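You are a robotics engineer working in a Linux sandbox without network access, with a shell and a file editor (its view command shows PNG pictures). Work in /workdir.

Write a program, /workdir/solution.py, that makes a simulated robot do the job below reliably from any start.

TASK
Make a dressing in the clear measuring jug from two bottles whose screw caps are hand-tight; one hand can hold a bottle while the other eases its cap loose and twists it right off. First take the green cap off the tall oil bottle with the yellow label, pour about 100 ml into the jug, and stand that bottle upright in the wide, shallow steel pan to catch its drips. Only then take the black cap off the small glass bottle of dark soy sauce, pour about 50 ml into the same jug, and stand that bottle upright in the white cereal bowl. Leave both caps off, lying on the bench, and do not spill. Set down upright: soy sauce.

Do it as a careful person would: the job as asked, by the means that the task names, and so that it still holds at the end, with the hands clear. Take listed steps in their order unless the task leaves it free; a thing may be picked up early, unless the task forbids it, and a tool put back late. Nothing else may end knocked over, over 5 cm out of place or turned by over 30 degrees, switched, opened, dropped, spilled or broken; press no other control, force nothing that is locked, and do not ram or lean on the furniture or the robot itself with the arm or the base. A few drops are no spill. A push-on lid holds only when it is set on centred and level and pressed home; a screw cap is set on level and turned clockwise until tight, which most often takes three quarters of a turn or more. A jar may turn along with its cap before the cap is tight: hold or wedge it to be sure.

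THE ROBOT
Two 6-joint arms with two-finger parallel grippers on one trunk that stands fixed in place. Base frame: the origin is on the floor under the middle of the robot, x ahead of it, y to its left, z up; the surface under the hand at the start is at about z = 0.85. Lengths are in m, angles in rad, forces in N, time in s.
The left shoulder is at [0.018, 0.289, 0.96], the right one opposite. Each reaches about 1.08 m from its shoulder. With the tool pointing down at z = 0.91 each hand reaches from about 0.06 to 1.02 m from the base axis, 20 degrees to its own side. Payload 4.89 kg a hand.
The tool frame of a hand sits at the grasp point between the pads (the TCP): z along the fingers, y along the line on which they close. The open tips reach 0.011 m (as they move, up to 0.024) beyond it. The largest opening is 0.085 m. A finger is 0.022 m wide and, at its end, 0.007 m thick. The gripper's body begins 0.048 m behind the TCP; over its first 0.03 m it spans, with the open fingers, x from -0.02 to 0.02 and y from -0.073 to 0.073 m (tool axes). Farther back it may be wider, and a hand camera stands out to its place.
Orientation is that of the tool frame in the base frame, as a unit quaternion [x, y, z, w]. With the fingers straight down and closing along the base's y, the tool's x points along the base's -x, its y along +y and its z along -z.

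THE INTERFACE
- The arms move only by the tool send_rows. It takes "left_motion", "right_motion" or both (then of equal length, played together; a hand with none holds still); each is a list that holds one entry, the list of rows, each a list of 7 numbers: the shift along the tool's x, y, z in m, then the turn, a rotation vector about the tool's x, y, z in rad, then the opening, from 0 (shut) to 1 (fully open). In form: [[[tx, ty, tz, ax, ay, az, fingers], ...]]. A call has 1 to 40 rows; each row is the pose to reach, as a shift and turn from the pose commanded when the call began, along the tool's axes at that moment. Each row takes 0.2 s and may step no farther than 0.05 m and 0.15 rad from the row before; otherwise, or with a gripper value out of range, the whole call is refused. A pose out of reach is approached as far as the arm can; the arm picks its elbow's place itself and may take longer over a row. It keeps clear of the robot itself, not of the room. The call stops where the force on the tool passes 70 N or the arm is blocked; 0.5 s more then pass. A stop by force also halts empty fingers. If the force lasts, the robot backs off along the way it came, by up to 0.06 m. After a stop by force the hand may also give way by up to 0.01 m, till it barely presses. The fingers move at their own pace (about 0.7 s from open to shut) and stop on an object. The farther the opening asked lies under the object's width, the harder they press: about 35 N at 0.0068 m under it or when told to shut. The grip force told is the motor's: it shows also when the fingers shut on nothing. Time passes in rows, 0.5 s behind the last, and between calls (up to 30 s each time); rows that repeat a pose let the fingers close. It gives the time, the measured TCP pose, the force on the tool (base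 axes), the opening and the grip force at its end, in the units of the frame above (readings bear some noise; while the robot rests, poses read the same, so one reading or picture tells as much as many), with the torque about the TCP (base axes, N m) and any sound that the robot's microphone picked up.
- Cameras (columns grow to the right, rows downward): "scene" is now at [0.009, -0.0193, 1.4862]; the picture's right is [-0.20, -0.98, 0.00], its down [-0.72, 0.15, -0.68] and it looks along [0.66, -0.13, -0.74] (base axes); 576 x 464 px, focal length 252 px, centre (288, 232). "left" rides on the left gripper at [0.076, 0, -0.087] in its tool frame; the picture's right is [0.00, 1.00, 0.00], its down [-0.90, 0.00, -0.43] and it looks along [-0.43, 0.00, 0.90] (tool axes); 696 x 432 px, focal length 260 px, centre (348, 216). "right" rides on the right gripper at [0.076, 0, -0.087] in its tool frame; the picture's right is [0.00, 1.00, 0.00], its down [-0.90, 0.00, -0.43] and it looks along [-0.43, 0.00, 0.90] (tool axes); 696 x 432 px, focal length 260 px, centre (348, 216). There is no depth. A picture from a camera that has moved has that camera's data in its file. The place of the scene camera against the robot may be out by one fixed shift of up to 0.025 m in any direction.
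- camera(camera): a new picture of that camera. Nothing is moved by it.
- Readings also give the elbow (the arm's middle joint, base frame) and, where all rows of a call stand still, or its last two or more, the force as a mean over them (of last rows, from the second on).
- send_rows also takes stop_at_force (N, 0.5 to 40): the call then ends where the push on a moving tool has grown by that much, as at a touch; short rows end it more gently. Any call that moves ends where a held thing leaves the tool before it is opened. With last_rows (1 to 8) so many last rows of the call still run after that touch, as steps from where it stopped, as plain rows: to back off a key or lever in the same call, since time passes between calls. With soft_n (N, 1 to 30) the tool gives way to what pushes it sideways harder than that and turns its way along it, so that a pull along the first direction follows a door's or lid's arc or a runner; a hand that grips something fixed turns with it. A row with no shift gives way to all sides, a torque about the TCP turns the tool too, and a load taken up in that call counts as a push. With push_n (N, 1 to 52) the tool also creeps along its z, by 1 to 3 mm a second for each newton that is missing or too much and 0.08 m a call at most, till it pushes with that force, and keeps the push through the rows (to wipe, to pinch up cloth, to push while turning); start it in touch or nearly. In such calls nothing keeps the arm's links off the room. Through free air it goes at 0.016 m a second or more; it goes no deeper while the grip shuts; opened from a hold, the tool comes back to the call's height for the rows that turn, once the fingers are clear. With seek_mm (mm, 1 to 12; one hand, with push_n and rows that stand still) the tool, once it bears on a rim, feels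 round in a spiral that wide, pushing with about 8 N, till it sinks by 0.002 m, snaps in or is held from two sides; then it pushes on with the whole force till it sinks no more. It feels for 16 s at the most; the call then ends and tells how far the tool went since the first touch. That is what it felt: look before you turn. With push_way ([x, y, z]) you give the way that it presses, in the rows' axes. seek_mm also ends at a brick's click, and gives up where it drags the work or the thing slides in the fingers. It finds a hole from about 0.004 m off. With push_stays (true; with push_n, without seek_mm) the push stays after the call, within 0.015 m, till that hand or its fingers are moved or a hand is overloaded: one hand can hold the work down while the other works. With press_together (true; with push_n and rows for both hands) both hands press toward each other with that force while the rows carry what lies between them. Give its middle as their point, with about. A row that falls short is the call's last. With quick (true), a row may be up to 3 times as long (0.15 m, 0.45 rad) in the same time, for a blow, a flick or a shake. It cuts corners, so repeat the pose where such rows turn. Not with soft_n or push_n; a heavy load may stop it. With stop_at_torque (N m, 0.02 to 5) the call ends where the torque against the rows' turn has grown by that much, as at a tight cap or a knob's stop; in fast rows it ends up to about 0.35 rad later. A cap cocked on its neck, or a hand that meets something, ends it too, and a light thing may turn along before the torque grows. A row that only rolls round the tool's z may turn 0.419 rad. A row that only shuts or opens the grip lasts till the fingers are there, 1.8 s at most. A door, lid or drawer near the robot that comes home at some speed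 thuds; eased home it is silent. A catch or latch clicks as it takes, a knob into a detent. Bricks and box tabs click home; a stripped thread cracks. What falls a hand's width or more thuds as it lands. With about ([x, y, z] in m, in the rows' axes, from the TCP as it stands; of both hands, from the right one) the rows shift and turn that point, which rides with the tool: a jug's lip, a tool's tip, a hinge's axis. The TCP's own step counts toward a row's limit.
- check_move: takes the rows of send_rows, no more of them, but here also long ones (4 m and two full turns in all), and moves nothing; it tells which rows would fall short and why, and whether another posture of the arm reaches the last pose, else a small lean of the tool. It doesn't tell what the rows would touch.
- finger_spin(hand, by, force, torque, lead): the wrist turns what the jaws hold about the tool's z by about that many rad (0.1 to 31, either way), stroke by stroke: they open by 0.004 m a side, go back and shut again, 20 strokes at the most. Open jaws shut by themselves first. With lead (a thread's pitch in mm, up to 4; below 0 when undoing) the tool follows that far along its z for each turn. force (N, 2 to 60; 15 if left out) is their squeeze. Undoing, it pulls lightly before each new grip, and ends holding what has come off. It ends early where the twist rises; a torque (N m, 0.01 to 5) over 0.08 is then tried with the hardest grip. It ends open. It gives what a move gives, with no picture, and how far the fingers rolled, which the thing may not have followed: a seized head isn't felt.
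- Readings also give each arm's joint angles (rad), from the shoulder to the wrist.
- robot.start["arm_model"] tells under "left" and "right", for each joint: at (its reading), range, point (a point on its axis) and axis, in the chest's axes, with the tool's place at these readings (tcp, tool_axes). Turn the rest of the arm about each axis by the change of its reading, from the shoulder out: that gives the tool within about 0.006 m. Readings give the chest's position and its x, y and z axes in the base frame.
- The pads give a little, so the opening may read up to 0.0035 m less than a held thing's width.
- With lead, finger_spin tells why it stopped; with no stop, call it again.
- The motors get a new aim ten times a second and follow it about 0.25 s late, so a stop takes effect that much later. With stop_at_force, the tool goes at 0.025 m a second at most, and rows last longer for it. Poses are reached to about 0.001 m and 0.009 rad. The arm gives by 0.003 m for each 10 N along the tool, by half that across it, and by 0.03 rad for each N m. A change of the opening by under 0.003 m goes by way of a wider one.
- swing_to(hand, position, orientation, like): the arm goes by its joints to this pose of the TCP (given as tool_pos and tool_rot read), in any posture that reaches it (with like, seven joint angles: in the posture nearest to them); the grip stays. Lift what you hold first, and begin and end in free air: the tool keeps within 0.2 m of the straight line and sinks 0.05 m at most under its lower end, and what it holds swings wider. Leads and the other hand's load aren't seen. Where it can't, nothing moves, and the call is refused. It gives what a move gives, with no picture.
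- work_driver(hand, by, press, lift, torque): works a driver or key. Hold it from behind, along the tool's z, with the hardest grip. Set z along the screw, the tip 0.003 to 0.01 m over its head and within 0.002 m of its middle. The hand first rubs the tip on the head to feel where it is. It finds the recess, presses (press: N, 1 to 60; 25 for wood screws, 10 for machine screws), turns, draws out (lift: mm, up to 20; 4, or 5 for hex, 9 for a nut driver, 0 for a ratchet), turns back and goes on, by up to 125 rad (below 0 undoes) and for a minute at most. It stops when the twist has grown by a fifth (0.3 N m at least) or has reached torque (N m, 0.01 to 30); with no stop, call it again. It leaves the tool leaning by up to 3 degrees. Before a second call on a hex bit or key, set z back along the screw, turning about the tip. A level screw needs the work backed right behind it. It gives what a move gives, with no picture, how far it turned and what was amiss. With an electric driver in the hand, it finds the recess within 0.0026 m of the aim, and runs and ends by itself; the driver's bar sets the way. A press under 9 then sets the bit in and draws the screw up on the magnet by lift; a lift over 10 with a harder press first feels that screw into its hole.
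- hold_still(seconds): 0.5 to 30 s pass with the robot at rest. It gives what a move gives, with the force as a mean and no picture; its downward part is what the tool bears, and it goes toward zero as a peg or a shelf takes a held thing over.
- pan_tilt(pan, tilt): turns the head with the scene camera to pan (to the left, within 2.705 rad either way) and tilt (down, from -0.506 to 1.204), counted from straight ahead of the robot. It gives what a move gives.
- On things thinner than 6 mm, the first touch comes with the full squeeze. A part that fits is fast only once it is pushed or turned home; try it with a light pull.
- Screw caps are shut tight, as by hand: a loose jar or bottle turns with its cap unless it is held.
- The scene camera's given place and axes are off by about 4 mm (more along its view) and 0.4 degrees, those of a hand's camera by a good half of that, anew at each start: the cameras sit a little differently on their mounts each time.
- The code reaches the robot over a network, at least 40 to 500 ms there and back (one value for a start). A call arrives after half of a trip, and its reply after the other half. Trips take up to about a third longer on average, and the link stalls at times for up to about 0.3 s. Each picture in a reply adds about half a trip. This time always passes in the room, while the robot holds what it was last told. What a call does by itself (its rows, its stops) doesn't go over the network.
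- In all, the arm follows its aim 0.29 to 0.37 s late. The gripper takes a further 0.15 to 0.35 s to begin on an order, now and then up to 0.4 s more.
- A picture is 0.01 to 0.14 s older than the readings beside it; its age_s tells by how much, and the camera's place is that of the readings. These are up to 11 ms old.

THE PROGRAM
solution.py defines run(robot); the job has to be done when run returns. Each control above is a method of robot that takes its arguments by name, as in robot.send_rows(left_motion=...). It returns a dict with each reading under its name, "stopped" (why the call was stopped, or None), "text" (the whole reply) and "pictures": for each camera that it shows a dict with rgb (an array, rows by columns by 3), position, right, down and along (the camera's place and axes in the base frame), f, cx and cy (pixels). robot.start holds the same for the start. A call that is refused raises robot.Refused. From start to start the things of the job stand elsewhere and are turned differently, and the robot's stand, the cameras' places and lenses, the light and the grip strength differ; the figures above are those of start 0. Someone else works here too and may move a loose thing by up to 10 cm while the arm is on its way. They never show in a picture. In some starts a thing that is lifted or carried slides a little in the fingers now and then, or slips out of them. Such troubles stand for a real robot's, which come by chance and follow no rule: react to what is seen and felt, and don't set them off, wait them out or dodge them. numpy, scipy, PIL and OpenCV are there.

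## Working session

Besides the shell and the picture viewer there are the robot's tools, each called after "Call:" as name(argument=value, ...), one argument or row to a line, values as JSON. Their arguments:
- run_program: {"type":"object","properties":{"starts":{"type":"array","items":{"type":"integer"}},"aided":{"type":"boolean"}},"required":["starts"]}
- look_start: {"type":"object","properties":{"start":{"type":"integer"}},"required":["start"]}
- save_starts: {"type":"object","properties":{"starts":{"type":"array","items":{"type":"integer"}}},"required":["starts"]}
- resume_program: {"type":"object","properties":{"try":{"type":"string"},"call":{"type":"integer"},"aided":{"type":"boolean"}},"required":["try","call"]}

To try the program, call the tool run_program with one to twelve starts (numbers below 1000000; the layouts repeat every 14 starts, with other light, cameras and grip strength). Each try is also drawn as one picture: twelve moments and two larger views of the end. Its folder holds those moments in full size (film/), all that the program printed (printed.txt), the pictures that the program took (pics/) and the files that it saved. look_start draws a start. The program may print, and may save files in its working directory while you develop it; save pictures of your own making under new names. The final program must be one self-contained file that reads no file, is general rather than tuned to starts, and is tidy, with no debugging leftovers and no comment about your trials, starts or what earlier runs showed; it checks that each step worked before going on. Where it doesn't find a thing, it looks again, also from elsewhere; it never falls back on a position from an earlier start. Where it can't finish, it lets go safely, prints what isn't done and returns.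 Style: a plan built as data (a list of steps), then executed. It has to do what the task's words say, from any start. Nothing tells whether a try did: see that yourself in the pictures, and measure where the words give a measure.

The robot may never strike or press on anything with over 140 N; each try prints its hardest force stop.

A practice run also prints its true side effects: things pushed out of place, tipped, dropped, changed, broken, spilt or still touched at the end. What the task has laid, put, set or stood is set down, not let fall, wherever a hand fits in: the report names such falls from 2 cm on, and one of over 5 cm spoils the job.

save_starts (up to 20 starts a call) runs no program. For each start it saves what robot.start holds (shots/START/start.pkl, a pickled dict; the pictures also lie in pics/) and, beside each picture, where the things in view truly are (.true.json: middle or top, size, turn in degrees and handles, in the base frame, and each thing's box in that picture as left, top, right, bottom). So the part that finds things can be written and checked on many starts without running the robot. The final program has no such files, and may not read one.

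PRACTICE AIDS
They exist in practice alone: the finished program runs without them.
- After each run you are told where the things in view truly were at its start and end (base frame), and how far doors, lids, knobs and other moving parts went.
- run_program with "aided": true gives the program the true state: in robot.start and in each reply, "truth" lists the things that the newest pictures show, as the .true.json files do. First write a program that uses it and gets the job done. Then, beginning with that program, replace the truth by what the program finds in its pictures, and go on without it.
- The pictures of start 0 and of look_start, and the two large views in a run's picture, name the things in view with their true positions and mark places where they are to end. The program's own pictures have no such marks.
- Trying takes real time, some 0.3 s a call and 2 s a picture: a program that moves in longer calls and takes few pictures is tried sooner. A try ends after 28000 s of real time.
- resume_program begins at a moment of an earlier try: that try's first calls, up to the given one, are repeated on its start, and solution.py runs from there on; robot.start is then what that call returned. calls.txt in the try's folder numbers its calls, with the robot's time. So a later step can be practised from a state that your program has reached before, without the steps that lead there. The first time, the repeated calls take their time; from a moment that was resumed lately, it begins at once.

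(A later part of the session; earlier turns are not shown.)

```bash
cd /workdir; cat src/d_clutter.py src/e_scene.py src/f_rig.py src/g_dose.py
```

```text
def bare_steel(view):
    """The pixels that lie in wide, smooth, grey stretches: the bare bench."""
    smooth = (view.slope < 1.6 * view.grain) & (view.cues["dark"] < 0.9) & (view.cues["plain"] > 0.05)
    smooth = cv2.morphologyEx(smooth.astype(np.uint8), cv2.MORPH_CLOSE, np.ones((2, 2)))
    smooth = cv2.morphologyEx(smooth, cv2.MORPH_OPEN, np.ones((5, 5)))
    _, labels, stats, _ = cv2.connectedComponentsWithStats(smooth, connectivity=4)
    wide = stats[:, cv2.CC_STAT_AREA] > 4000
    wide[0] = False
    return cv2.dilate(wide[labels].astype(np.float32), np.ones((5, 5)))


def blob(radius):
    return np.hypot(*np.mgrid[-radius:radius + 1, -radius:radius + 1]) < radius + 0.5


class Clutter:
    """The other things on the bench: the space through which no view sees bare steel.

    The space round the things that are known by name, given as (place, radius), is left out.
    """

    STEP, BORDER = 0.01, 12

    def __init__(self, views, known):
        self.xs, self.ys = np.arange(0.26, 1.1, self.STEP), np.arange(-0.7, 0.75, self.STEP)
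        masks = [bare_steel(view) for view in views]
        unknown = np.all([np.hypot(self.xs[:, None] - x, self.ys - y) > radius for (x, y), radius in known], axis=0)
        layers, standing = [], True
        for height in np.arange(0.0, 0.32, self.STEP):
            flat = lambda view, image: view.level(image, self.xs, self.ys, BENCH + height)
            clear = np.array([flat(view, view.clear) > 0.99 for view in views])
            bare = np.array([flat(view, mask) > 0.5 for view, mask in zip(views, masks)])
            solid = (clear.sum(axis=0) >= 2) & ~(clear & bare).any(axis=0) & unknown
            layers.append(ndimage.binary_opening(solid, blob(1 if height < 0.075 else 3)) & standing)
            standing = ndimage.binary_dilation(layers[-1])
        free = np.pad(~np.array(layers), ((0, self.BORDER), (self.BORDER, 0), (0, 0)), constant_values=True)
        self.distance = (ndimage.distance_transform_edt(free) - 0.5) * self.STEP

    def gap(self, balls):
        """For each set of balls, its least distance to the clutter."""
        x, y, z = np.moveaxis((balls[..., :3] - [self.xs[0], self.ys[0], BENCH]) / self.STEP, -1, 0)
        distance = ndimage.map_coordinates(self.distance, [z, x + self.BORDER, y], order=1, mode="nearest")
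        return (distance - balls[..., 3]).min(axis=1)


# ---------------------------------------------------------------- the things and the room between them


@dataclass(frozen=True)
class Bottle:
    name: str
    title: str
    square: bool
    width: float
    profile: tuple          # (height, radius) of balls that cover it
    mouth: float            # height of the open mouth
    neck_width: float
    cap_top: float
    cap_width: float
    grip_height: float
    dip: float              # how far the holding hand points down
    density: float          # g per ml
    ml_per_degree: float
    ease: float             # ml a second that run out with 1 ml standing over the lip
    first_tilt: float       # degrees; nothing runs out yet, even of a somewhat fuller bottle

    @property
    def cap(self):
        return self.name + " cap"

    @property
    def shape(self):
        """Balls that cover it, from the middle of its foot."""
        rim = [(*((0.54 * self.width - 0.01) * heading(a))[:2], 0.01, 0.012) for a in np.arange(8) * np.pi / 4]
        return np.array([(0, 0, height, radius) for height, radius in self.profile] + rim)


OIL = Bottle(name="oil", title="oil bottle", square=True, width=0.078,
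             profile=((0.04, 0.048), (0.075, 0.048), (0.11, 0.048), (0.145, 0.048), (0.175, 0.046), (0.21, 0.034),
                      (0.238, 0.021), (0.262, 0.018)),
             mouth=0.273, neck_width=0.028, cap_top=0.276, cap_width=0.037, grip_height=0.118, dip=math.radians(4),
             density=0.92, ml_per_degree=45.0, ease=0.009, first_tilt=68.0)
SOY = Bottle(name="soy", title="soy sauce bottle", square=False, width=0.046,
             profile=((0.022, 0.025), (0.045, 0.025), (0.068, 0.025), (0.09, 0.024), (0.115, 0.019), (0.137, 0.014),
                      (0.155, 0.014), (0.173, 0.014)),
             mouth=0.183, neck_width=0.021, cap_top=0.186, cap_width=0.028, grip_height=0.085, dip=math.radians(12),
             density=1.15, ml_per_degree=9.0, ease=0.1, first_tilt=77.0)

# Upright posts (radius, height) that cover each thing where it stands.
POSTS = {
    "oil": ((0.046, 0.2), (0.034, 0.232), (0.021, 0.282)),
    "soy": ((0.024, 0.118), (0.015, 0.19)),
    "jug": ((0.062, 0.146),),
    "pan": ((0.094, 0.049),),
    "bowl": ((0.077, 0.068),),
    "oil cap": ((0.02, 0.025),),
    "soy cap": ((0.016, 0.025),),
}
FLOORS = {"pan": 0.004, "bowl": 0.008}
JUG_RIM = 0.145
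CAP_HEIGHT = 0.018
HOVER = 0.06                # the right hand looks at a bottle's top from this far over its grip
ROOMY, SNUG, TIGHT = 0.03, 0.018, 0.008


@dataclass(frozen=True)
class Load:
    """What a hand holds."""
    name: str
    width: float
    shape: np.ndarray       # balls that cover it, in its own axes
    seat: np.ndarray        # its pose in the tool's axes

    @property
    def balls(self):
        return placed(self.seat, self.shape)[0]

    def standing(self, place, yaw, height=0.0):
        """The tool pose at which it stands upright at a place."""
        return upright(place, yaw, height) @ np.linalg.inv(self.seat)


def side_grip(bottle, place, yaw):
    return pose(at(place, bottle.grip_height), from_side(yaw, bottle.dip))


def top_grip(place, top, yaw, lean=0.0):
    """The pose in which the fingertips lie round a cap or neck that ends at the height top."""
    return backed(pose(at(place, top - CAP_HEIGHT / 2), from_above(yaw, lean)), 0.013)


def facing(place):
    """The heading from the right shoulder to a place."""
    return bearing(place[:2] - SHOULDER[:2] * [1, -1])


class Scene:
    """Where things stand, and how much room the arms have among them."""

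    def __init__(self):
        self.places = {}
        self.turns = {}
        self.clutter = None
        self.random = np.random.default_rng(0)
        self.last_way = {"left": [], "right": []}

    def posts(self, ignore=()):
        posts = [(*place, radius, BENCH + height) for name, place in self.places.items() if name not in ignore
                 for radius, height in POSTS[name]]
        if "jug" in self.turns and "jug" not in ignore:
            handle = heading(self.turns["jug"])[:2]
            posts += [(*(self.places["jug"] + reach * handle), radius, BENCH + JUG_RIM)
                      for reach, radius in ((0.08, 0.022), (-0.052, 0.026))]
        return posts

    def room(self, hand, poses, gap=FULL_GAP, load=None, ignore=(), others=None, wrist=None, not_over=()):
        """For each pose, the least distance of the arm and its load from all else; -1 if out of reach."""
        joints, balls = posture(hand, poses, gap, wrist)
        room = np.min([(balls[..., 2] - balls[..., 3]).min(axis=1) - BENCH, body_gap(balls) - 0.04,
                       0.25 * (JOINT_HIGH[2] - joints[:, 2])], axis=0)
        if load:
            held, ignore = placed(poses, load.balls), [*ignore, load.name]
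            columns = [(*self.places[name], POSTS[name][0][0], np.inf) for name in not_over]
            room = np.minimum(room, post_gap(held, columns))
            balls = np.hstack([balls, held])
        room = np.minimum(room, post_gap(balls, self.posts(ignore)))
        if self.clutter:
            room = np.minimum(room, self.clutter.gap(balls))
        if others is not None:
            room = np.minimum(room, ball_gap(balls, others) - 0.012)
        return np.where(np.isnan(joints[:, 0]), -1.0, room)

    def way_points(self, hand, start, goal, count, loaded):
        """Poses through which a way might lead: over and behind both ends, and strewn round them."""
        points = [shifted(backed(end, back), UP * rise) for end in (start, goal) for back in (0, 0.06)
                  for rise in (0, 0.03, 0.06, 0.1, 0.15, 0.2, 0.27)][1:] + ([] if loaded else self.last_way[hand])
        strewn = blend(start, goal, self.random.uniform(0, 1, count))
        spread = self.random.uniform(0.2, 1, (count, 1))
        strewn[:, :2, 3] += spread * self.random.uniform(-0.3, 0.3, (count, 2))
        strewn[:, 2, 3] = self.random.uniform(min(start[2, 3], goal[2, 3], 1.15), 1.38, count)
        spin = spread * self.random.uniform(-1, 1, (count, 1)) * (np.pi if hand == "right" else 1.3)
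        strewn[:, :3, :3] = Rotation.from_rotvec(spin * UP).as_matrix() @ strewn[:, :3, :3]
        return np.vstack([points, strewn])

    def route(self, hand, start, goal, **limits):
        """Corner poses of a short way, low with a load, that keeps its distance from everything."""
        ends, loaded = self.room(hand, [start, goal], **limits), bool(limits.get("load"))

        def clear(poses, wanted):
            for end, room in zip((start, goal), ends):
                away = np.linalg.norm(poses[:, :3, 3] - end[:3, 3], axis=1)
                wanted = np.minimum(wanted, room - 0.003 + 0.25 * np.maximum(away - 0.03, 0))
            return self.room(hand, poses, **limits) > np.maximum(wanted, -0.5)

        def blocked(first, second, wanted):
            poses = along([first, second], 0.02, 0.1)
            joints = posture(hand, [first, *poses], wrist=limits.get("wrist"))[0]
            return poses[~(clear(poses, wanted) & (abs(np.diff(joints, axis=0)).max(axis=1) < 0.4)), :3, 3]

        if ends[1] > 0 and not len(blocked(start, goal, ROOMY)):
            return [goal]
        for wanted in (ROOMY, SNUG, TIGHT) if ends[1] > 0 else ():
            points = self.way_points(hand, start, goal, 400, loaded)
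            points = np.vstack([[start, goal], points[clear(points, wanted)][:150]])
            joints = posture(hand, points, wrist=limits.get("wrist"))[0]
            high = np.maximum(points[:, 2, 3] - max(start[2, 3], goal[2, 3]), 0) * (4 if loaded else 0)
            costs = cdist(points[:, :3, 3], points[:, :3, 3]) * (1 + high + high[:, None])
            costs = np.nan_to_num(costs + 0.1 * cdist(joints, joints, "chebyshev") ** 2 + 0.06, nan=np.inf)
            corners = shortest_way(points[:, :3, 3], costs, lambda a, b: blocked(points[a], points[b], wanted))
            if corners:
                self.last_way[hand] = list(points[corners])
                return self.last_way[hand]
        raise Failed(f"the {hand} hand has no clear way")

    def side_room(self, grips, ignore, further=()):
        """The room of the left hand that comes to, or leaves, each of the side grips."""
        room = np.full(len(grips), np.inf)
        for back, rise in ((0, 0), (0.09, 0), (0.09, 0.07), (0, 0.1), *further):
            poses = np.array(grips)
            poses[:, :3, 3] += rise * UP - back * poses[:, :3, 2]
            fit = room > 0
            if fit.any():
                room[fit] = np.minimum(room[fit], self.room("left", poses[fit], ignore=ignore))
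        return room

    def work_spot(self, bottle, left, stay_bonus):
        """The place and heading at which the left hand, coming from its pose, can hold the bottle under the right."""
        here = self.places[bottle.name]
        yaws = np.radians(np.arange(-100, 21, 10))
        own = self.turns[bottle.name] + np.arange(-4, 4) * np.pi / 2 if bottle.square else yaws
        options = [(here, yaw) for yaw in own if -2 < yaw < 0.6]
        options += [(np.array([x, y]), yaw) for x in np.arange(0.33, 0.67, 0.03)
                    for y in np.arange(-0.22, 0.3, 0.03) for yaw in yaws]
        grips = np.array([side_grip(bottle, place, yaw) for place, yaw in options])
        over = np.array([top_grip(place, bottle.cap_top + HOVER, facing(place) + 1.5) for place, _ in options])
        shapes = placed([upright(place, 0) for place, _ in options], bottle.shape)
        room = np.min([self.side_room(grips, [bottle.name], [(0.12, 0.15), (0.16, 0.28)]),
                       self.room("right", over, ignore=[bottle.name]),
                       post_gap(shapes, self.posts([bottle.name])), self.clutter.gap(shapes)], axis=0)
        moved = np.linalg.norm([place - here for place, _ in options], axis=1)
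        merit = np.minimum(room, 0.045) - 0.04 * moved + stay_bonus * (moved == 0)
        for best in np.argsort(-np.where(room > TIGHT, merit, -np.inf))[:min(12, (room > TIGHT).sum())]:
            place, yaw = options[best]
            right = posture("right", top_grip(place, bottle.cap_top, yaw), bottle.cap_width)[1][0]
            others = np.vstack([right, shapes[best]])
            with suppress(Failed):
                self.route("left", left, backed(grips[best], 0.085), ignore=[bottle.name], others=others)
                return place, yaw
        raise Failed(f"there is no room to hold the {bottle.title}")

    def dish_grip(self, load, dish):
        """The pose in which the left hand stands its load in the dish and gets away, and its room."""
        yaws = np.radians(np.arange(-120, 51, 3))
        grips = [load.standing(self.places[dish], yaw, FLOORS[dish]) for yaw in yaws]
        room = self.side_room(grips, [load.name, dish])
        natural = bearing(self.places[dish] - SHOULDER[:2])
        best = int((np.minimum(room, 0.05) - 0.01 * abs(yaws - natural)).argmax())
        return grips[best], room[best]

    def free_spot(self, hand, near, yaws, **limits):
        """The pose in which a hand stands its load on a free part of the bench, near a place."""
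        load = limits["load"]
        front = min(0.34, *(place[0] for place in self.places.values()))
        spots = np.array(list(itertools.product(np.arange(front, 0.66, 0.025), np.arange(-0.45, 0.3, 0.025))))
        apart = np.min([np.linalg.norm(spots - place, axis=1) - POSTS[name][0][0]
                        for name, place in self.places.items() if name != load.name], axis=0)
        poses = np.array([load.standing(spot, yaw, 0.04) for yaw in yaws for spot in spots])
        room = self.room(hand, poses, **limits)
        if hand == "left":
            room = np.minimum(room, self.side_room([shifted(p, -0.04 * UP) for p in poses], [load.name]))
        merit = 0.3 * np.minimum(apart, 0.09) - 0.06 * np.linalg.norm(spots - near, axis=1)
        return shifted(poses[(np.minimum(room, 0.04) + np.tile(merit, len(yaws))).argmax()], -0.04 * UP)

    def viewpoints(self, point, start, others):
        """Poses from which the right camera sees a point from above, the best first."""
        poses, rays, merits = [], [], []
        for yaw, slant, far in itertools.product(np.radians(np.arange(-90, 151, 30)), (0.0, 0.25, 0.5, 0.75),
                                                 (0.28, 0.36, 0.46, 0.58)):
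            sight = math.sin(slant) * heading(yaw) - math.cos(slant) * UP
            axes = from_above(yaw, slant - 0.22)
            poses.append(pose(point - far * sight - axes @ CAMERA_AT, axes))
            rays.append(np.c_[point - np.linspace(0.02, far, 14)[:, None] * sight, np.zeros(14)])
            merits.append(-0.5 * far - 0.1 * slant - 0.02 * abs(yaw - 0.5)
                          - 0.1 * np.linalg.norm(poses[-1][:3, 3] - start[:3, 3]))
        poses, merits = np.array(poses), merits + 4 * np.minimum(ball_gap(np.array(rays), others), 0.07)
        fit = (self.room("right", poses, others=others) > 0.04) & (poses[:, 2, 3] > BENCH + 0.22)
        return poses[fit][np.argsort(-merits[fit])]

    def pouring(self, bottle, load):
        """A function from tilt in degrees to the tool pose that keeps the bottle's lip over the jug."""
        tilts = np.arange(0.0, 116.0, 5.0)
        lifts = np.arange(0.03, 0.24, 0.01)
        first = np.flatnonzero(tilts >= bottle.first_tilt)[0]
        aside = 0.008 + (0.1 + bottle.width) * np.clip(1 - tilts / (bottle.first_tilt - 15), 0, 1)
        jug, best = self.places["jug"], (-np.inf, None)
        for yaw, side in itertools.product(np.radians(np.arange(-90, 11, 10)), (1, -1)):

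            def tool(tilt, lift, yaw=yaw, side=side):
                axes = turn(UP, yaw) @ turn([side, 0, 0], math.radians(tilt))
                lip = at(jug, JUG_RIM + lift) - np.interp(tilt, tilts, aside) * side * heading(yaw - np.pi / 2)
                foot = lip - axes @ [0, -side * bottle.neck_width / 2, bottle.mouth]
                return pose(foot, axes) @ np.linalg.inv(load.seat)

            poses = np.repeat([[tool(tilt, 0)] for tilt in tilts], len(lifts), axis=1)
            poses[..., 2, 3] += lifts
            held = placed(poses, load.balls)
            room = np.minimum(self.room("left", poses, bottle.width, load),
                              (held[..., 2] - held[..., 3]).min(axis=1) - BENCH - 0.01)
            fits = (room > SNUG).reshape(len(tilts), -1)
            needed = np.maximum.accumulate(lifts[fits.argmax(axis=1)][::-1])[::-1]
            merit = -needed[first + 2:].mean() - 0.3 * needed[first] - 0.01 * abs(yaw + 0.6) - 0.02 * (side < 0)
            if merit > best[0] and fits[np.arange(len(tilts)), np.searchsorted(lifts, needed)].all():
                best = (merit, lambda tilt, tool=tool, needed=needed: tool(tilt, np.interp(tilt, tilts, needed)))
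        if best[1] is None:
            raise Failed("there is no room to pour")
        return best[1]


def shortest_way(nodes, costs, blocked):
    """The cheapest chain of nodes from 0 (left out) to 1 with no blocked leg, or None.

    Legs are tested only when they come up; those that pass near a blocked place grow dearer.
    """
    proven, lengths = set(), cdist(nodes, nodes)
    for _ in range(200):
        before = dijkstra(costs, indices=0, return_predecessors=True)[1]
        if before[1] < 0:
            break
        chain = [1]
        while chain[0]:
            chain.insert(0, before[chain[0]])
        for leg in zip(chain, chain[1:]):
            places = () if leg in proven else blocked(*leg)
            if len(places):
                away = np.linalg.norm(nodes - places[len(places) // 2], axis=1)
                costs[away + away[:, None] < np.hypot(lengths, 0.06)] += 0.02
                costs[leg] = np.inf
                break
            proven.add(leg)
        else:
            return chain[1:]
    return None


# ---------------------------------------------------------------- the robot's controls

OTHER = {"left": "right", "right": "left"}


class Rig:
    """The robot in terms of base-frame poses; it knows what each hand holds."""

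    def __init__(self, robot):
        self.robot = robot
        self.state = dict(robot.start)
        self.opening = {"left": 1.0, "right": 1.0}
        self.held = {"left": None, "right": None}
        self.dropped = {}           # over which place each lost load left the hand

    def call(self, control, **arguments):
        """Use a control, keep its readings and make sure that no load is lost."""
        try:
            reply = getattr(self.robot, control)(**arguments)
        except self.robot.Refused as refusal:
            raise Failed(f"{control} was refused: {refusal}") from None
        self.state.update(reply)
        for hand, load in self.held.items():
            if load and self.gap(hand) < 0.008:
                self.held[hand], self.dropped[load.name] = None, (self.pose(hand) @ load.seat)[:2, 3]
                raise Failed(f"the {load.name} has slipped out of the {hand} hand")
        return reply

    def pose(self, hand):
        return pose(self.state[hand + "_tool_pos"], Rotation.from_quat(self.state[hand + "_tool_rot"]).as_matrix())

    def gap(self, hand):
        return self.state[hand + "_finger_gap"]

    def wrist(self, hand):
        return 1 if self.state[hand + "_joint angles"][5] > 0 else -1

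    def holds(self, hand, name):
        return bool(self.held[hand]) and self.held[hand].name == name

    def balls(self, hand, poses=()):
        """Balls that cover the arm and what it holds, now and at the further poses."""
        poses = np.array([self.pose(hand), *poses])
        balls = posture(hand, poses, self.gap(hand), self.wrist(hand))[1]
        if self.held[hand]:
            balls = np.hstack([balls, placed(poses, self.held[hand].balls)])
        return balls.reshape(-1, 4)

    def follow(self, hand, poses, **options):
        """Send the poses as rows; tell why the motion was stopped, if it was."""
        while len(poses):
            local = np.linalg.inv(self.pose(hand)) @ np.array(poses[:40])
            spins = Rotation.from_matrix(local[:, :3, :3]).as_rotvec()
            count = int(np.argmax(np.append(np.linalg.norm(spins, axis=1) > 2.8, True)))
            rows = np.c_[local[:, :3, 3], spins, np.full(len(local), self.opening[hand])][:count]
            stopped = self.call("send_rows", **{hand + "_motion": [rows.tolist()]}, **options)["stopped"]
            if stopped:
                return stopped
            poses = poses[count:]
        return None

    def move(self, hand, *corners, step=0.035, angle_step=0.12, **options):
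        """Go through free air; the arm must get there."""
        stopped = self.follow(hand, along([self.pose(hand), *corners], step, angle_step, eased=True), **options)
        if stopped or np.linalg.norm(self.pose(hand)[:3, 3] - corners[-1][:3, 3]) > 0.012:
            raise Failed(f"the {hand} arm did not get through: {stopped or 'it fell short'}")

    def feel(self, hand, goal, force, step=0.003):
        """Creep toward a pose; tell whether something was touched on the way."""
        return self.follow(hand, along([self.pose(hand), goal], step, 0.03), stop_at_force=force) is not None

    def fingers(self, hand, gap):
        """Set the fingers to a gap, or shut them with 0; tell the gap that they come to."""
        if gap:
            self.held[hand] = None
        self.opening[hand] = min(1.0, gap / FULL_GAP)
        for _ in range(2):
            self.call("send_rows", **{hand + "_motion": [[[0.0] * 6 + [self.opening[hand]]]]})
            if gap == 0 and self.state[hand + "_gripper_force"] > 15 or self.gap(hand) > gap - 0.003 > 0:
                break
        return self.gap(hand)

    def take(self, hand, name, shape, where):
        """Note that the hand now holds a thing that is at the given pose."""
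        self.held[hand] = Load(name, self.gap(hand), shape, np.linalg.inv(self.pose(hand)) @ where)

    def weight(self, hand, seconds):
        """The mean weight on a hand at rest."""
        return -self.call("hold_still", seconds=seconds)[hand + "_mean force"][2]

    def picture(self, hand):
        return self.call("camera", camera=hand)["pictures"][hand]

    def view(self, hand):
        hidden = self.balls(OTHER[hand])
        if self.held[hand]:
            hidden = np.vstack([hidden, placed(self.pose(hand), self.held[hand].balls)[0]])
        return View(self.picture(hand), hidden)

    def swing(self, hand, goal):
        joints = np.insert(posture(hand, goal)[0][0], 2, 0.0)
        self.call("swing_to", hand=hand, position=goal[:3, 3].tolist(), like=joints.tolist(),
                  orientation=Rotation.from_matrix(goal[:3, :3]).as_quat().tolist())


# ---------------------------------------------------------------- dosing by weight


class Dose:
    """How much has run out of a bottle, judged from the noisy weights felt while it is tilted.

    Many guesses of the tilt at which it starts to run and of how freely it runs are carried
    along; each is believed as far as it explains all the weighings so far.
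    """

    NOISE = 0.17        # N, of a one-second mean
    GUESSES = 40000

    def __init__(self, bottle, clock):
        random = np.random.default_rng(0)
        self.newton_per_ml = bottle.density * 9.81e-3
        self.onset = random.uniform(bottle.first_tilt, 108, self.GUESSES)
        self.slope = bottle.ml_per_degree * np.exp(random.normal(0, 0.25, self.GUESSES))
        self.ease = bottle.ease * np.exp(random.normal(0, 0.7, self.GUESSES))
        self.out = np.zeros(self.GUESSES)
        self.sums = np.zeros((3, self.GUESSES))
        self.belief = np.full(self.GUESSES, 1 / self.GUESSES)
        self.clock = clock

    def after(self, tilt, seconds):
        """The amounts out after a while at a tilt."""
        head = np.maximum(self.slope * (tilt - self.onset) - self.out, 0)
        return self.out + head - head / (1 + 0.5 * self.ease * np.sqrt(head) * seconds) ** 2

    def advance(self, tilt, clock):
        self.out, self.clock = self.after(tilt, clock - self.clock), clock

    def weigh(self, tilt, clock, seconds, weight):
        """Take in a mean weight over the seconds up to the clock."""
        self.advance(tilt, max(self.clock, clock - seconds))
        full = weight + self.newton_per_ml * self.after(tilt, seconds / 2)
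        self.advance(tilt, clock)
        self.sums += seconds * np.array([full ** 0, full, full ** 2])
        misfit = (self.sums[2] - self.sums[1] ** 2 / self.sums[0]) / self.NOISE ** 2
        self.belief = np.exp(-0.5 * (misfit - misfit.min()))
        self.belief /= self.belief.sum()

    def amount(self):
        return float(self.belief @ self.out)

    def next_tilt(self, tilt, target, seconds, stride):
        """The steepest next tilt at which the pour stays gentle and cannot well pass the target."""
        for change in stride * np.array([1, 0.6, 0.3, 0.15, 0, -0.15, -0.3, -0.6]):
            out = self.after(tilt + change, seconds)
            if self.belief @ ((out > 1.12 * target) | (out - self.out > 0.35 * target)) < 0.01:
                break
        return tilt + change
```

```bash
cd /workdir; cat src/h_job.py; cat dev/debug.py dev/build.sh
```

```text
# ---------------------------------------------------------------- the steps

SURVEY = (("right", (0.36, -0.27, 1.32), 0.0), ("left", (0.33, 0.2, 1.32), 0.0), ("left", (0.5, 0.53, 1.33), 0.1),
          ("right", (0.46, -0.04, 1.32), 0.0), ("right", (0.62, -0.3, 1.3), 0.1), ("left", (0.7, 0.22, 1.3), 0.2))
SEARCH = ((0.4, -0.3, 1.3), (0.36, 0.05, 1.3), (0.62, 0.08, 1.3), (0.62, -0.25, 1.3))
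REST = {"left": pose((0.58, 0.44, 1.3), from_side(0.0, 0.3)), "right": pose((0.42, -0.4, 1.28), from_above(0.3))}
SURE = {"oil": 0.36, "soy": 0.36, "open oil": 0.36, "open soy": 0.36, "jug": 0.3, "pan": 0.38, "bowl": 0.48,
        "oil cap": 0.4, "soy cap": 0.4}
LEAST = {"pan": 0.004, "bowl": 0.016}
CAP_SHAPE = np.array([[0, 0, 0.012, 0.02]])


def quarter(angle):
    """An angle brought within an eighth of a turn of zero by quarter turns."""
    return (angle + np.pi / 4) % (np.pi / 2) - np.pi / 4


class Job:
    """The steps of the job. Each first makes sure of what it needs, so that it can be tried again."""

    def __init__(self, robot):
        self.rig = Rig(robot)
        self.scene = Scene()
        self.opened = set()
        self.feet = {}              # how high over the bench a thing stands
        self.doses = {}
        self.tipped = None          # (the function from tilt to tool pose, the tilt) while pouring

    # -- getting about

    def limits(self, hand):
        return dict(gap=max(self.rig.gap(hand), self.rig.opening[hand] * FULL_GAP), load=self.rig.held[hand],
                    others=self.rig.balls(OTHER[hand]), wrist=self.rig.wrist(hand))

    def travel(self, hand, goal, **limits):
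        start = self.rig.pose(hand)
        if not np.allclose(start, goal, atol=0.004):
            pace = dict(step=0.02, angle_step=0.08) if self.rig.held[hand] else {}
            self.rig.move(hand, *self.scene.route(hand, start, goal, **self.limits(hand), **limits), **pace)

    def lift(self, hand, height):
        """Raise the load till its foot is at least at a height over the bench."""
        tool = self.rig.pose(hand)
        missing = BENCH + height - (tool @ self.rig.held[hand].seat)[2, 3]
        if missing > 0.002:
            self.rig.move(hand, shifted(tool, UP * missing), step=0.012)

    def set_down(self, hand, goal, force=2.5):
        """Lower the load till it stands, which it should at the goal, and note its place."""
        load = self.rig.held[hand]
        if self.rig.pose(hand)[2, 3] > goal[2, 3] + 0.035:
            self.rig.move(hand, shifted(goal, UP * 0.03), step=0.012)
        touched = self.rig.feel(hand, shifted(goal, -UP * 0.02), force, step=0.002)
        self.note_place(hand)
        if not touched:
            raise Failed(f"nothing was felt under the {load.name}")

    def note_place(self, hand):
        load = self.rig.held[hand]
        where = self.rig.pose(hand) @ load.seat
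        self.scene.places[load.name], self.scene.turns[load.name] = where[:2, 3], bearing(where[:3, 0])

    def let_go(self, hand):
        """Open the fingers and draw them back."""
        self.rig.fingers(hand, FULL_GAP if hand == "left" else 0.07)
        self.rig.move(hand, backed(self.rig.pose(hand), 0.085 if hand == "left" else 0.05), step=0.015)

    def put_aside(self, hand, near, **limits):
        """Stand the load on a free part of the bench and let go of it."""
        load = self.rig.held[hand]
        yaw = bearing((self.rig.pose(hand) @ load.seat)[:3, 0])
        yaws = np.radians(np.arange(-70, -9, 15)) if hand == "left" else [yaw]
        goal = self.scene.free_spot(hand, near, yaws, **self.limits(hand), **limits)
        self.travel(hand, shifted(goal, UP * 0.035), **limits)
        self.set_down(hand, goal)
        self.feet[load.name] = 0.0
        self.let_go(hand)

    def rest(self):
        for hand in ("left", "right"):
            self.travel(hand, REST[hand])

    # -- looking

    def find(self, views, name, near, within=0.13):
        """Where the views show a thing, or None."""
        looks = "open " + name if name in self.opened else name
        foot = self.feet.get(name, 0.0)
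        taken = [(place, POSTS[other][0][0] + 0.01) for other, place in self.scene.places.items()
                 if other != name and not self.rig.holds("left", other)
                 and not (foot and other in FLOORS) and not (name in FLOORS and self.feet.get(other))]
        place, score = locate(views, looks, near, within, BENCH + foot, taken)
        return place if score > SURE[looks] else None

    def survey(self):
        """Find everything from above, then turn the left wrist over for its side grips."""
        views, scene = [], self.scene
        for hand, position, lean in SURVEY:
            self.travel(hand, pose(position, from_above(0.0, lean)))
            views.append(self.rig.view(hand))
        for name in ("oil", "bowl", "soy", "pan", "jug"):
            place = self.find(views, name, None)
            scene.places[name] = self.search(name, views) if place is None else place
        scene.turns.update(oil=flats_turn(views, scene.places["oil"]), jug=handle_turn(views, scene.places["jug"]))
        scene.clutter = Clutter(views, [(place, POSTS[name][0][0] + (0.055 if name == "jug" else 0.03))
                                        for name, place in scene.places.items()])
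        self.rig.swing("left", REST["left"])

    def search(self, name, views):
        """Look for a thing all over the bench, from further places."""
        for position in SEARCH:
            with suppress(Failed):
                self.travel("right", pose(position, from_above(0.0)))
                views.append(self.rig.view("right"))
                place = self.find(views[-2:], name, None)
                if place is not None:
                    return place
        raise Failed(f"the {name} is not to be seen")

    def look_at(self, name, sweep=()):
        """See anew where a thing stands, clear of the poses that the left hand is to take.

        Tell how far it is from where it was thought to be.
        """
        scene, before = self.scene, self.scene.places[name]
        point = at(before, 0.6 * POSTS[name][-1][1])
        views, tried, place = [], [], None
        for goal in scene.viewpoints(point, self.rig.pose("right"), self.rig.balls("left", sweep)):
            if place is None and len(tried) < 4 and all(np.linalg.norm(goal[:3, 3] - p) > 0.12 for p in tried):
                tried.append(goal[:3, 3])
                with suppress(Failed):
                    self.travel("right", goal)
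                    views.append(self.rig.view("right"))
                    place = self.find(views[-2:], name, before)
        scene.places[name] = self.search(name, views) if place is None else place
        moved = np.linalg.norm(scene.places[name] - before)
        if name == "oil":
            scene.turns[name] = flats_turn(views[-2:], scene.places[name])
        if name == "jug" and (moved > 0.015 or not len(sweep)):
            scene.turns[name] = handle_turn(views[-2:], scene.places[name])
        return moved

    def top(self, bottle):
        """The height and the width of a bottle's top, with or without its cap."""
        height, width = ((bottle.mouth, bottle.neck_width) if bottle.name in self.opened
                         else (bottle.cap_top, bottle.cap_width))
        return height + self.feet.get(bottle.name, 0.0), width

    def sight_top(self, bottle):
        """Centre on a bottle's top from two opposite sides, so that the camera's own error cancels."""
        place, views, found = self.scene.places[bottle.name], [], []
        for yaw in (facing(place) + np.pi / 2, facing(place) - np.pi / 2):
            self.travel("right", top_grip(place, self.top(bottle)[0] + HOVER, yaw))
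            views.append(self.rig.view("right"))
            found.append(self.find(views[-1:], bottle.name, place, within=0.025))
            if found[-1] is None or np.linalg.norm(found[-1] - found[0]) > 0.014:
                raise Failed(f"the {bottle.title} is not where it was")
        self.scene.places[bottle.name] = np.mean(found, axis=0)
        if bottle.square:
            self.scene.turns[bottle.name] = flats_turn(views, self.scene.places[bottle.name])

    # -- taking hold

    def pinch(self, name, grip, width, shape):
        """Come down round a cap or a neck and shut the right hand on it."""
        rig = self.rig
        rig.opening["right"] = (width + 0.036) / FULL_GAP
        self.travel("right", backed(grip, 0.045))
        if rig.feel("right", grip, 5.0, step=0.005) or abs(rig.fingers("right", 0) - width) > 0.005:
            self.let_go("right")
            raise Failed(f"the right hand missed the {name}")
        rig.take("right", name, shape, upright(self.scene.places[name], self.scene.turns.get(name, 0.0),
                                               self.feet.get(name, 0.0)))

    def shift(self, bottle, spot, spin=0.0, floor=0.0):
        """Carry a bottle by its top, low over the bench, and stand it at the spot, turned."""
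        place, (top, width) = self.scene.places[bottle.name], self.top(bottle)
        rise = floor - self.feet.get(bottle.name, 0.0)
        for lean, off in itertools.product((0.0, 0.25, 0.45, 0.65), (0.0, -0.4, 0.4, -0.8, 0.8)):
            start = top_grip(place, top, facing(place) + off, lean)
            end = top_grip(spot, top + rise, facing(place) + off + spin, lean)
            poses = [start, end, backed(start, 0.06), backed(end, 0.06), shifted(end, UP * 0.1)]
            if self.scene.room("right", poses, ignore=[bottle.name], others=self.rig.balls("left")).min() > 0.015:
                break
        else:
            raise Failed(f"the {bottle.title} is out of reach")
        self.pinch(bottle.name, start, width, bottle.shape)
        self.lift("right", 0.015)
        self.travel("right", shifted(end, UP * (0.1 if floor else 0.015)))
        self.set_down("right", end)
        self.feet[bottle.name] = floor
        self.let_go("right")

    def take(self, bottle):
        """Steady a bottle by its top, where both hands have room, and grip its body with the left hand."""
        rig, scene, name = self.rig, self.scene, bottle.name
        if rig.holds("left", name):
            return
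        self.travel("left", REST["left"])
        for stay_bonus in (0.018, 0.1, 0.1):
            self.look_at(name)
            spot, yaw = scene.work_spot(bottle, REST["left"], stay_bonus)
            if spot is scene.places[name]:
                break
            self.shift(bottle, spot, quarter(yaw - scene.turns[name]) if bottle.square else 0.0)
        else:
            raise Failed(f"the {bottle.title} is not where it can be held")
        self.sight_top(bottle)
        yaw += quarter(scene.turns[name] - yaw) if bottle.square else 0.0
        place, scene.turns[name] = scene.places[name], yaw
        top, width = self.top(bottle)
        self.pinch(name, top_grip(place, top, yaw), width, bottle.shape)
        grip = side_grip(bottle, place, yaw)
        self.travel("left", backed(grip, 0.085))
        rig.move("left", backed(grip, 0.055))
        if rig.feel("left", grip, 5.0, step=0.005) or abs(rig.fingers("left", 0) - bottle.width) > 0.006:
            self.let_go("left")
            raise Failed(f"the left hand missed the {bottle.title}")
        rig.take("left", name, bottle.shape, upright(place, yaw, self.feet.get(name, 0.0)))
        rig.held["right"] = None
        if name in self.opened:
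            self.let_go("right")

    # -- caps

    def uncap(self, bottle):
        """Ease the cap loose and twist it right off, while the left hand holds the bottle."""
        rig = self.rig
        if bottle.name in self.opened:
            return
        self.take(bottle)
        for _ in range(4):
            reply = rig.call("finger_spin", hand="right", by=-12.0, force=30.0, torque=2.0, lead=-3.0)
            if "come off" in (reply["stopped"] or ""):
                break
        else:
            self.let_go("left")
            raise Failed(f"the cap of the {bottle.title} did not come off")
        self.opened.add(bottle.name)
        axis = rig.pose("right")
        rig.take("right", bottle.cap, CAP_SHAPE, pose(axis[:3, 3] - 0.022 * UP, turn(UP, bearing(-axis[:3, 0]))))
        self.lift("right", bottle.mouth + 0.032)

    def lay_cap(self, bottle):
        """Lay the cap on a free part of the bench, without passing over the jug or a dish."""
        rig, scene = self.rig, self.scene
        if not rig.holds("right", bottle.cap):
            self.look_at(bottle.cap)
            place = scene.places[bottle.cap]
            self.pinch(bottle.cap, top_grip(place, CAP_HEIGHT + 0.002, facing(place)), bottle.cap_width, CAP_SHAPE)
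            self.lift("right", 0.035)
        here = rig.pose("right")[:2, 3]
        self.put_aside("right", here, not_over=[name for name in ("jug", "bowl", "pan") if np.linalg.norm(
            scene.places[name] - here) > POSTS[name][0][0] + 0.06])

    # -- pouring

    def tip(self, tilt):
        tool, start = self.tipped
        self.tipped = tool, tilt
        tilts = np.linspace(start, tilt, max(1, math.ceil(abs(tilt - start) / 3)) + 1)[1:]
        stopped = self.rig.follow("left", [tool(tilt) for tilt in tilts])
        if stopped:
            raise Failed(f"the bottle could not be tilted: {stopped}")

    def aim(self, bottle):
        """Bring the bottle's lip over the jug, tilted almost far enough to pour."""
        self.look_at("jug")
        self.lift("left", 0.03)
        for _ in range(4):
            tool = self.scene.pouring(bottle, self.rig.held["left"])
            sweep = [tool(tilt) for tilt in range(0, 111, 15)]
            sweep += list(along([self.rig.pose("left"), tool(0)], 0.08, 0.4))
            if self.look_at("jug", sweep) > 0.012:
                continue
            self.travel("left", tool(0))
            if self.look_at("jug", sweep) > 0.012:
                continue
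            self.tipped = tool, 0
            self.tip(bottle.first_tilt)
            if self.look_at("jug", sweep) < 0.012:
                return
            self.tip(0)
        raise Failed("the jug does not stay put")

    def pour(self, bottle, millilitres):
        """Tilt the bottle by small steps and weigh it after each, till it is lighter by the amount."""
        rig = self.rig
        self.take(bottle)
        self.aim(bottle)
        dose = self.doses.setdefault(bottle.name, Dose(bottle, rig.state["clock"]))

        def weigh_at(tilt, seconds):
            dose.advance(self.tipped[1], rig.state["clock"] + 0.6)
            self.tip(tilt)
            weight = rig.weight("left", seconds)
            dose.weigh(tilt, rig.state["clock"], seconds, weight)

        tilt = bottle.first_tilt
        weigh_at(tilt, 30)
        for _ in range(3):
            if dose.amount() > 0.94 * millilitres:
                break
            while dose.amount() < 0.97 * millilitres and tilt < 112:
                tilt = dose.next_tilt(tilt, millilitres, 6.0, 2.5)
                weigh_at(tilt, 4)
            weigh_at(bottle.first_tilt, 30)
        self.tip(0)
        self.tipped = None
        print(f"poured about {dose.amount():.0f} ml from the {bottle.title}")

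    # -- putting away

    def stand(self, bottle, dish):
        """Stand the open bottle in its dish: with the left hand if that has room, else with the right."""
        rig, scene = self.rig, self.scene
        if rig.holds("left", bottle.name) and not self.stand_from_side(bottle, dish):
            self.put_aside("left", scene.places[dish] - [0.2, -0.2])
        self.travel("left", REST["left"])
        self.look_at(bottle.name)
        if not self.feet.get(bottle.name):
            self.look_at(dish)
            self.sight_top(bottle)
            self.shift(bottle, scene.places[dish], floor=FLOORS[dish])
            self.look_at(bottle.name)
        if np.linalg.norm(scene.places[bottle.name] - scene.places[dish]) > 0.025:
            raise Failed(f"the {bottle.title} does not stand in the {dish}")

    def stand_from_side(self, bottle, dish):
        rig, scene = self.rig, self.scene
        self.lift("left", 0.03)
        for _ in range(4):
            grip, room = scene.dish_grip(rig.held["left"], dish)
            if room < LEAST[dish]:
                return False
            over = shifted(grip, UP * (POSTS[dish][0][1] + 0.035))
            sweep = [grip, *along([rig.pose("left"), over], 0.08, 0.4)]
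            if self.look_at(dish, sweep) > 0.012:
                continue
            self.travel("left", over)
            if self.look_at(dish, sweep) < 0.012:
                break
        else:
            raise Failed(f"the {dish} does not stay put")
        off = [*(scene.places[dish] - (grip @ rig.held["left"].seat)[:2, 3]), 0]
        self.set_down("left", shifted(grip, off))
        self.feet[bottle.name] = FLOORS[dish]
        self.let_go("left")
        return True

    # -- after a failed step

    def recover(self):
        """Bring a tilted bottle upright, and free the hands that have lost their load or their purpose."""
        rig = self.rig
        rig.weight("left", 1.0)
        if self.tipped and rig.held["left"]:
            self.tip(0)
        self.tipped = None
        while rig.dropped:
            name, place = rig.dropped.popitem()
            self.scene.places[name], self.feet[name] = place, 0.0
        for hand in ("right", "left"):
            load = rig.held[hand]
            if load and (abs(rig.gap(hand) - load.width) > 0.004 or hand == "right" and load.name in ("oil", "soy")):
                if not rig.holds(OTHER[hand], load.name):
                    rig.feel(hand, shifted(rig.pose(hand), -UP * 0.2), 2.5)
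                    self.note_place(hand)
                self.let_go(hand)
            elif not load and rig.opening[hand] == 0:
                self.let_go(hand)

    def give_up(self):
        """Set down whatever is still held and take the hands away."""
        for hand in ("right", "left"):
            with suppress(Failed):
                if self.rig.held[hand]:
                    self.lift(hand, 0.03)
                    self.put_aside(hand, self.rig.pose(hand)[:2, 3])
                self.travel(hand, REST[hand])


PLAN = [
    ("find the things", Job.survey, ()),
    ("take the green cap off the oil bottle", Job.uncap, (OIL,)),
    ("lay the green cap on the bench", Job.lay_cap, (OIL,)),
    ("pour 100 ml of oil into the jug", Job.pour, (OIL, 100)),
    ("stand the oil bottle in the pan", Job.stand, (OIL, "pan")),
    ("take the black cap off the soy sauce bottle", Job.uncap, (SOY,)),
    ("lay the black cap on the bench", Job.lay_cap, (SOY,)),
    ("pour 50 ml of soy sauce into the jug", Job.pour, (SOY, 50)),
    ("stand the soy sauce bottle in the bowl", Job.stand, (SOY, "bowl")),
    ("take the hands away", Job.rest, ()),
]


def attempt(job, title, step, arguments):
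    """Do a step, trying again after trouble; tell whether it is done."""
    for _ in range(4):
        try:
            step(job, *arguments)
            return True
        except Failed as trouble:
            print(f"{title}: {trouble}")
        for _ in range(2):
            with suppress(Failed):
                job.recover()
                break
    return False


def run(robot):
    job = Job(robot)
    for number, (title, step, arguments) in enumerate(PLAN):
        if not attempt(job, title, step, arguments):
            job.give_up()
            print("not done: " + "; ".join(title for title, _, _ in PLAN[number:]))
            return
    print("the dressing is made")


# ======== practice-only logging ========
import pickle as _pk, time as _time, builtins as _b
_LOG=open('log.txt','w'); _T={}; _S={'n':0,'clock':0,'views':[],'dose':[],'aided':False}
def _log(*a): _b.print('%6.1f #%d'%(_S['clock'],_S['n']),*a,file=_LOG,flush=True)
def print(*a): _b.print(*a); _log('PRINT',*a)
def _truth(things):
    for t in things or []:
        _S['aided']=True
        n=t['name']; c=np.array(t.get('centre',t.get('top',[0,0,0])),float); k=None
        if n=='sunflower oil bottle': k='oil'
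        if n=='soy sauce bottle': k='soy'
        if n=='measuring jug': k='jug'; a=np.radians(t['yaw']); c[:2]-=0.0125*np.array([np.cos(a),np.sin(a)])
        if n=='shallow pan': k='pan'
        if n=='bowl': k='bowl'
        if n=='used noodle cup': k='cup'
        if n=='lid': k='oilcap' if max(t['size'][:2])>0.033 else 'soycap'
        if k:
            touched=_S.setdefault('touched',{}).get(k[:3],-1)
            if k in _T and 'cap' not in k and touched<_T[k][3] and np.linalg.norm(_T[k][0]-c)>0.004: _log('   TRUTH MOVED',k,_T[k][0].round(3),_T[k][1],'seen',_T[k][3],'->',c.round(3),t.get('yaw'),t.get('tilt'))
            _T[k]=(c,t.get('yaw'),t.get('tilt'),_S['n'])
class _Spy:
    def __init__(s,r): s._r=r; s.start=r.start; s.Refused=r.Refused; _truth(r.start.get('truth')); s.last=dict(r.start)
    def __getattr__(s,name):
        f=getattr(s._r,name)
        def call(**kw):
            try: r=f(**kw)
            except Exception as e: _log('   REFUSED',name,e); raise
            _S['n']+=1; _S['clock']=r.get('clock',_S['clock']); s.last.update(r); rig=_S['job'].rig
            for h in('left','right'):
                if rig.held[h]: _S.setdefault('touched',{})[rig.held[h].name[:3]]=_S['n']
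            if name=='camera':
                _truth(r.get('truth'))
                for h in('left','right'):
                    held=rig.held[h]; k=held and held.name.replace(' ','')
                    if k in _T and _T[k][3]==_S['n']:
                        P=rig.pose(h); v=((_T[k][0]-P[:3,3])@P[:3,:3])*1000; key=(h,k)
                        if _S.get('inhand',{}).get(key) is None or abs(_S['inhand'][key]-v).max()>1.9:
                            _S.setdefault('inhand',{})[key]=v
                            _log('   inhand',h,k,v.round(0),'tilt',_T[k][2],'model %.0f'%np.degrees(np.arccos(min(1,(P@held.seat)[2,2]))),'gap',rig.gap(h),'z %.3f'%P[2,3])
            if name not in('camera','hold_still') and (r.get('stopped') or name=='finger_spin'):
                h=kw.get('hand') or ('left' if 'left_motion' in kw else 'right')
                _log('   stop',name,h,r[h+'_tool_pos'],r[h+'_force'],r[h+'_finger_gap'],str(r['stopped']).replace('the force on the tool changed by as much as was asked','TOUCH')[:130].split('; the commanded')[0],r.get('fingers rolled',''))
            for l in r.get('text','').split('\n'):
                if l and not l.startswith(('left','right','chest','head','clock','stopped','fingers rolled','strokes','hardest','stops so','taken')): _log('   text:',l[:150])
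            return r
        return call
def _wrap(cls,name,after=None,before=None):
    f=getattr(cls,name) if cls else globals()[name]
    def g(*a,**k):
        if before: before(*a,**k)
        t=_time.process_time(); r=f(*a,**k); _S['cpu']=_time.process_time()-t
        if after:
            q=after(r,*a,**k)
            if q is not None: r=q
        return r
    setattr(cls,name,g) if cls else globals().__setitem__(name,g)
    return g
def _loc(r,views,name,*a,**k):
    t=_T.get(name.replace('open ','').replace(' ',''))
    _log('   locate',name,len(views),r[0].round(3),'%.2f'%r[1],'err',None if t is None else ((r[0]-t[0][:2])*1000).round(1),'%.1fs'%_S['cpu'])
    _S['views'].append((name,[v._id for v in views],a,k,r,dict(_T)))
    if _TRUST and ' ' in name and t is not None and t[2] is not None and t[2]<8: return t[0][:2].copy(),0.9
_wrap(None,'locate',_loc)
_wrap(None,'flats_turn',lambda r,*a:_log('   flats %.0f'%np.degrees(r),'oil' in _T and _T['oil'][1] is not None and 'err %.0f'%((np.degrees(r)-_T['oil'][1]+45)%90-45)))
_wrap(None,'handle_turn',lambda r,*a:_log('   handle %.0f'%np.degrees(r),'jug' in _T and 'err %.0f'%((np.degrees(r)-_T['jug'][1]+180)%360-180)))
def _view(r,self,picture,hidden=(),*a,**k):
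    self._id=_S['n']; _pk.dump((picture,hidden,dict(_T)),open('v%03d.pkl'%_S['n'],'wb'))
_wrap(View,'__init__',_view)
_wrap(Job,'__init__',lambda r,self,*a:_S.__setitem__('job',self))
_wrap(Scene,'work_spot',lambda r,s,b,*a,**k:_log('   spot',r[0].round(3),'%.0f'%np.degrees(r[1]),'%.1fs'%_S['cpu']))
_wrap(Scene,'dish_grip',lambda r,*a,**k:_log('   dish %.0f room %.3f'%(np.degrees(bearing(r[0][:3,2])),r[1])))
_wrap(Scene,'route',lambda r,s,h,a,b,**k:_log('   route',h,b[:3,3].round(3),len(r),'top %.2f'%max(c[2,3] for c in r),'room %.3f'%s.room(h,along([a]+r,.025,.12),**k).min(),'%.1fs'%_S['cpu']))
_wrap(Rig,'fingers',lambda r,s,h,g:_log('   fingers',h,round(g,3),r,s.state[h+'_gripper_force'],s.state[h+'_force']))
def _weigh(r,s,tilt,clock,seconds,weight):
    _S['dose'].append((s.newton_per_ml,tilt,clock,seconds,weight)); _log('   dose %.2f %.0fs %.2f -> %.1f'%(tilt,seconds,weight,s.amount()))
_wrap(Dose,'weigh',_weigh)
def _snap(rig,hand):
    """aided: an extra picture for the truth"""
    if not _S['aided']: return
    held=rig.held[hand]; cam=hand if held else 'scene'
    r=rig.robot.camera(camera=cam)
    if held and hand=='left': _pk.dump((r['pictures'][cam],held.name,held.seat,dict(_T),rig.pose(hand),rig.gap(hand)),open('h%03d.pkl'%_S['n'],'wb'))
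_follow=Rig.follow
def _f(s,hand,poses,**k):
    try: return _follow(s,hand,poses,**k)
    finally:
        if len(poses)>1 or _S['n']%3==0: _snap(s,hand)
Rig.follow=_f
_wrap(Rig,'take',lambda r,s,h,*a:(_S.setdefault('inhand',{}).clear(),_snap(s,h))[1])
for _n in('recover','shift','put_aside','give_up'): _wrap(Job,_n,before=lambda s,*a,_n=_n,**k:_log('  >',_n))
_TRUST=False
_run=run
def run(robot):
    for i,(title,step,args) in enumerate(PLAN):
        PLAN[i]=(title,(lambda job,*a,step=step,title=title:(_log('STEP',title),step(job,*a))[1]),args)
    try: _run(_Spy(robot))
    finally: _pk.dump((_S['views'],_S['dose']),open('dbg.pkl','wb')); _log('END')
#!/bin/sh
cd /workdir; cat src/[a-z]_*.py > solution.py
[ "$1" = final ] || cat dev/debug.py >> solution.py
python3 -m py_compile solution.py && rm -rf __pycache__
```

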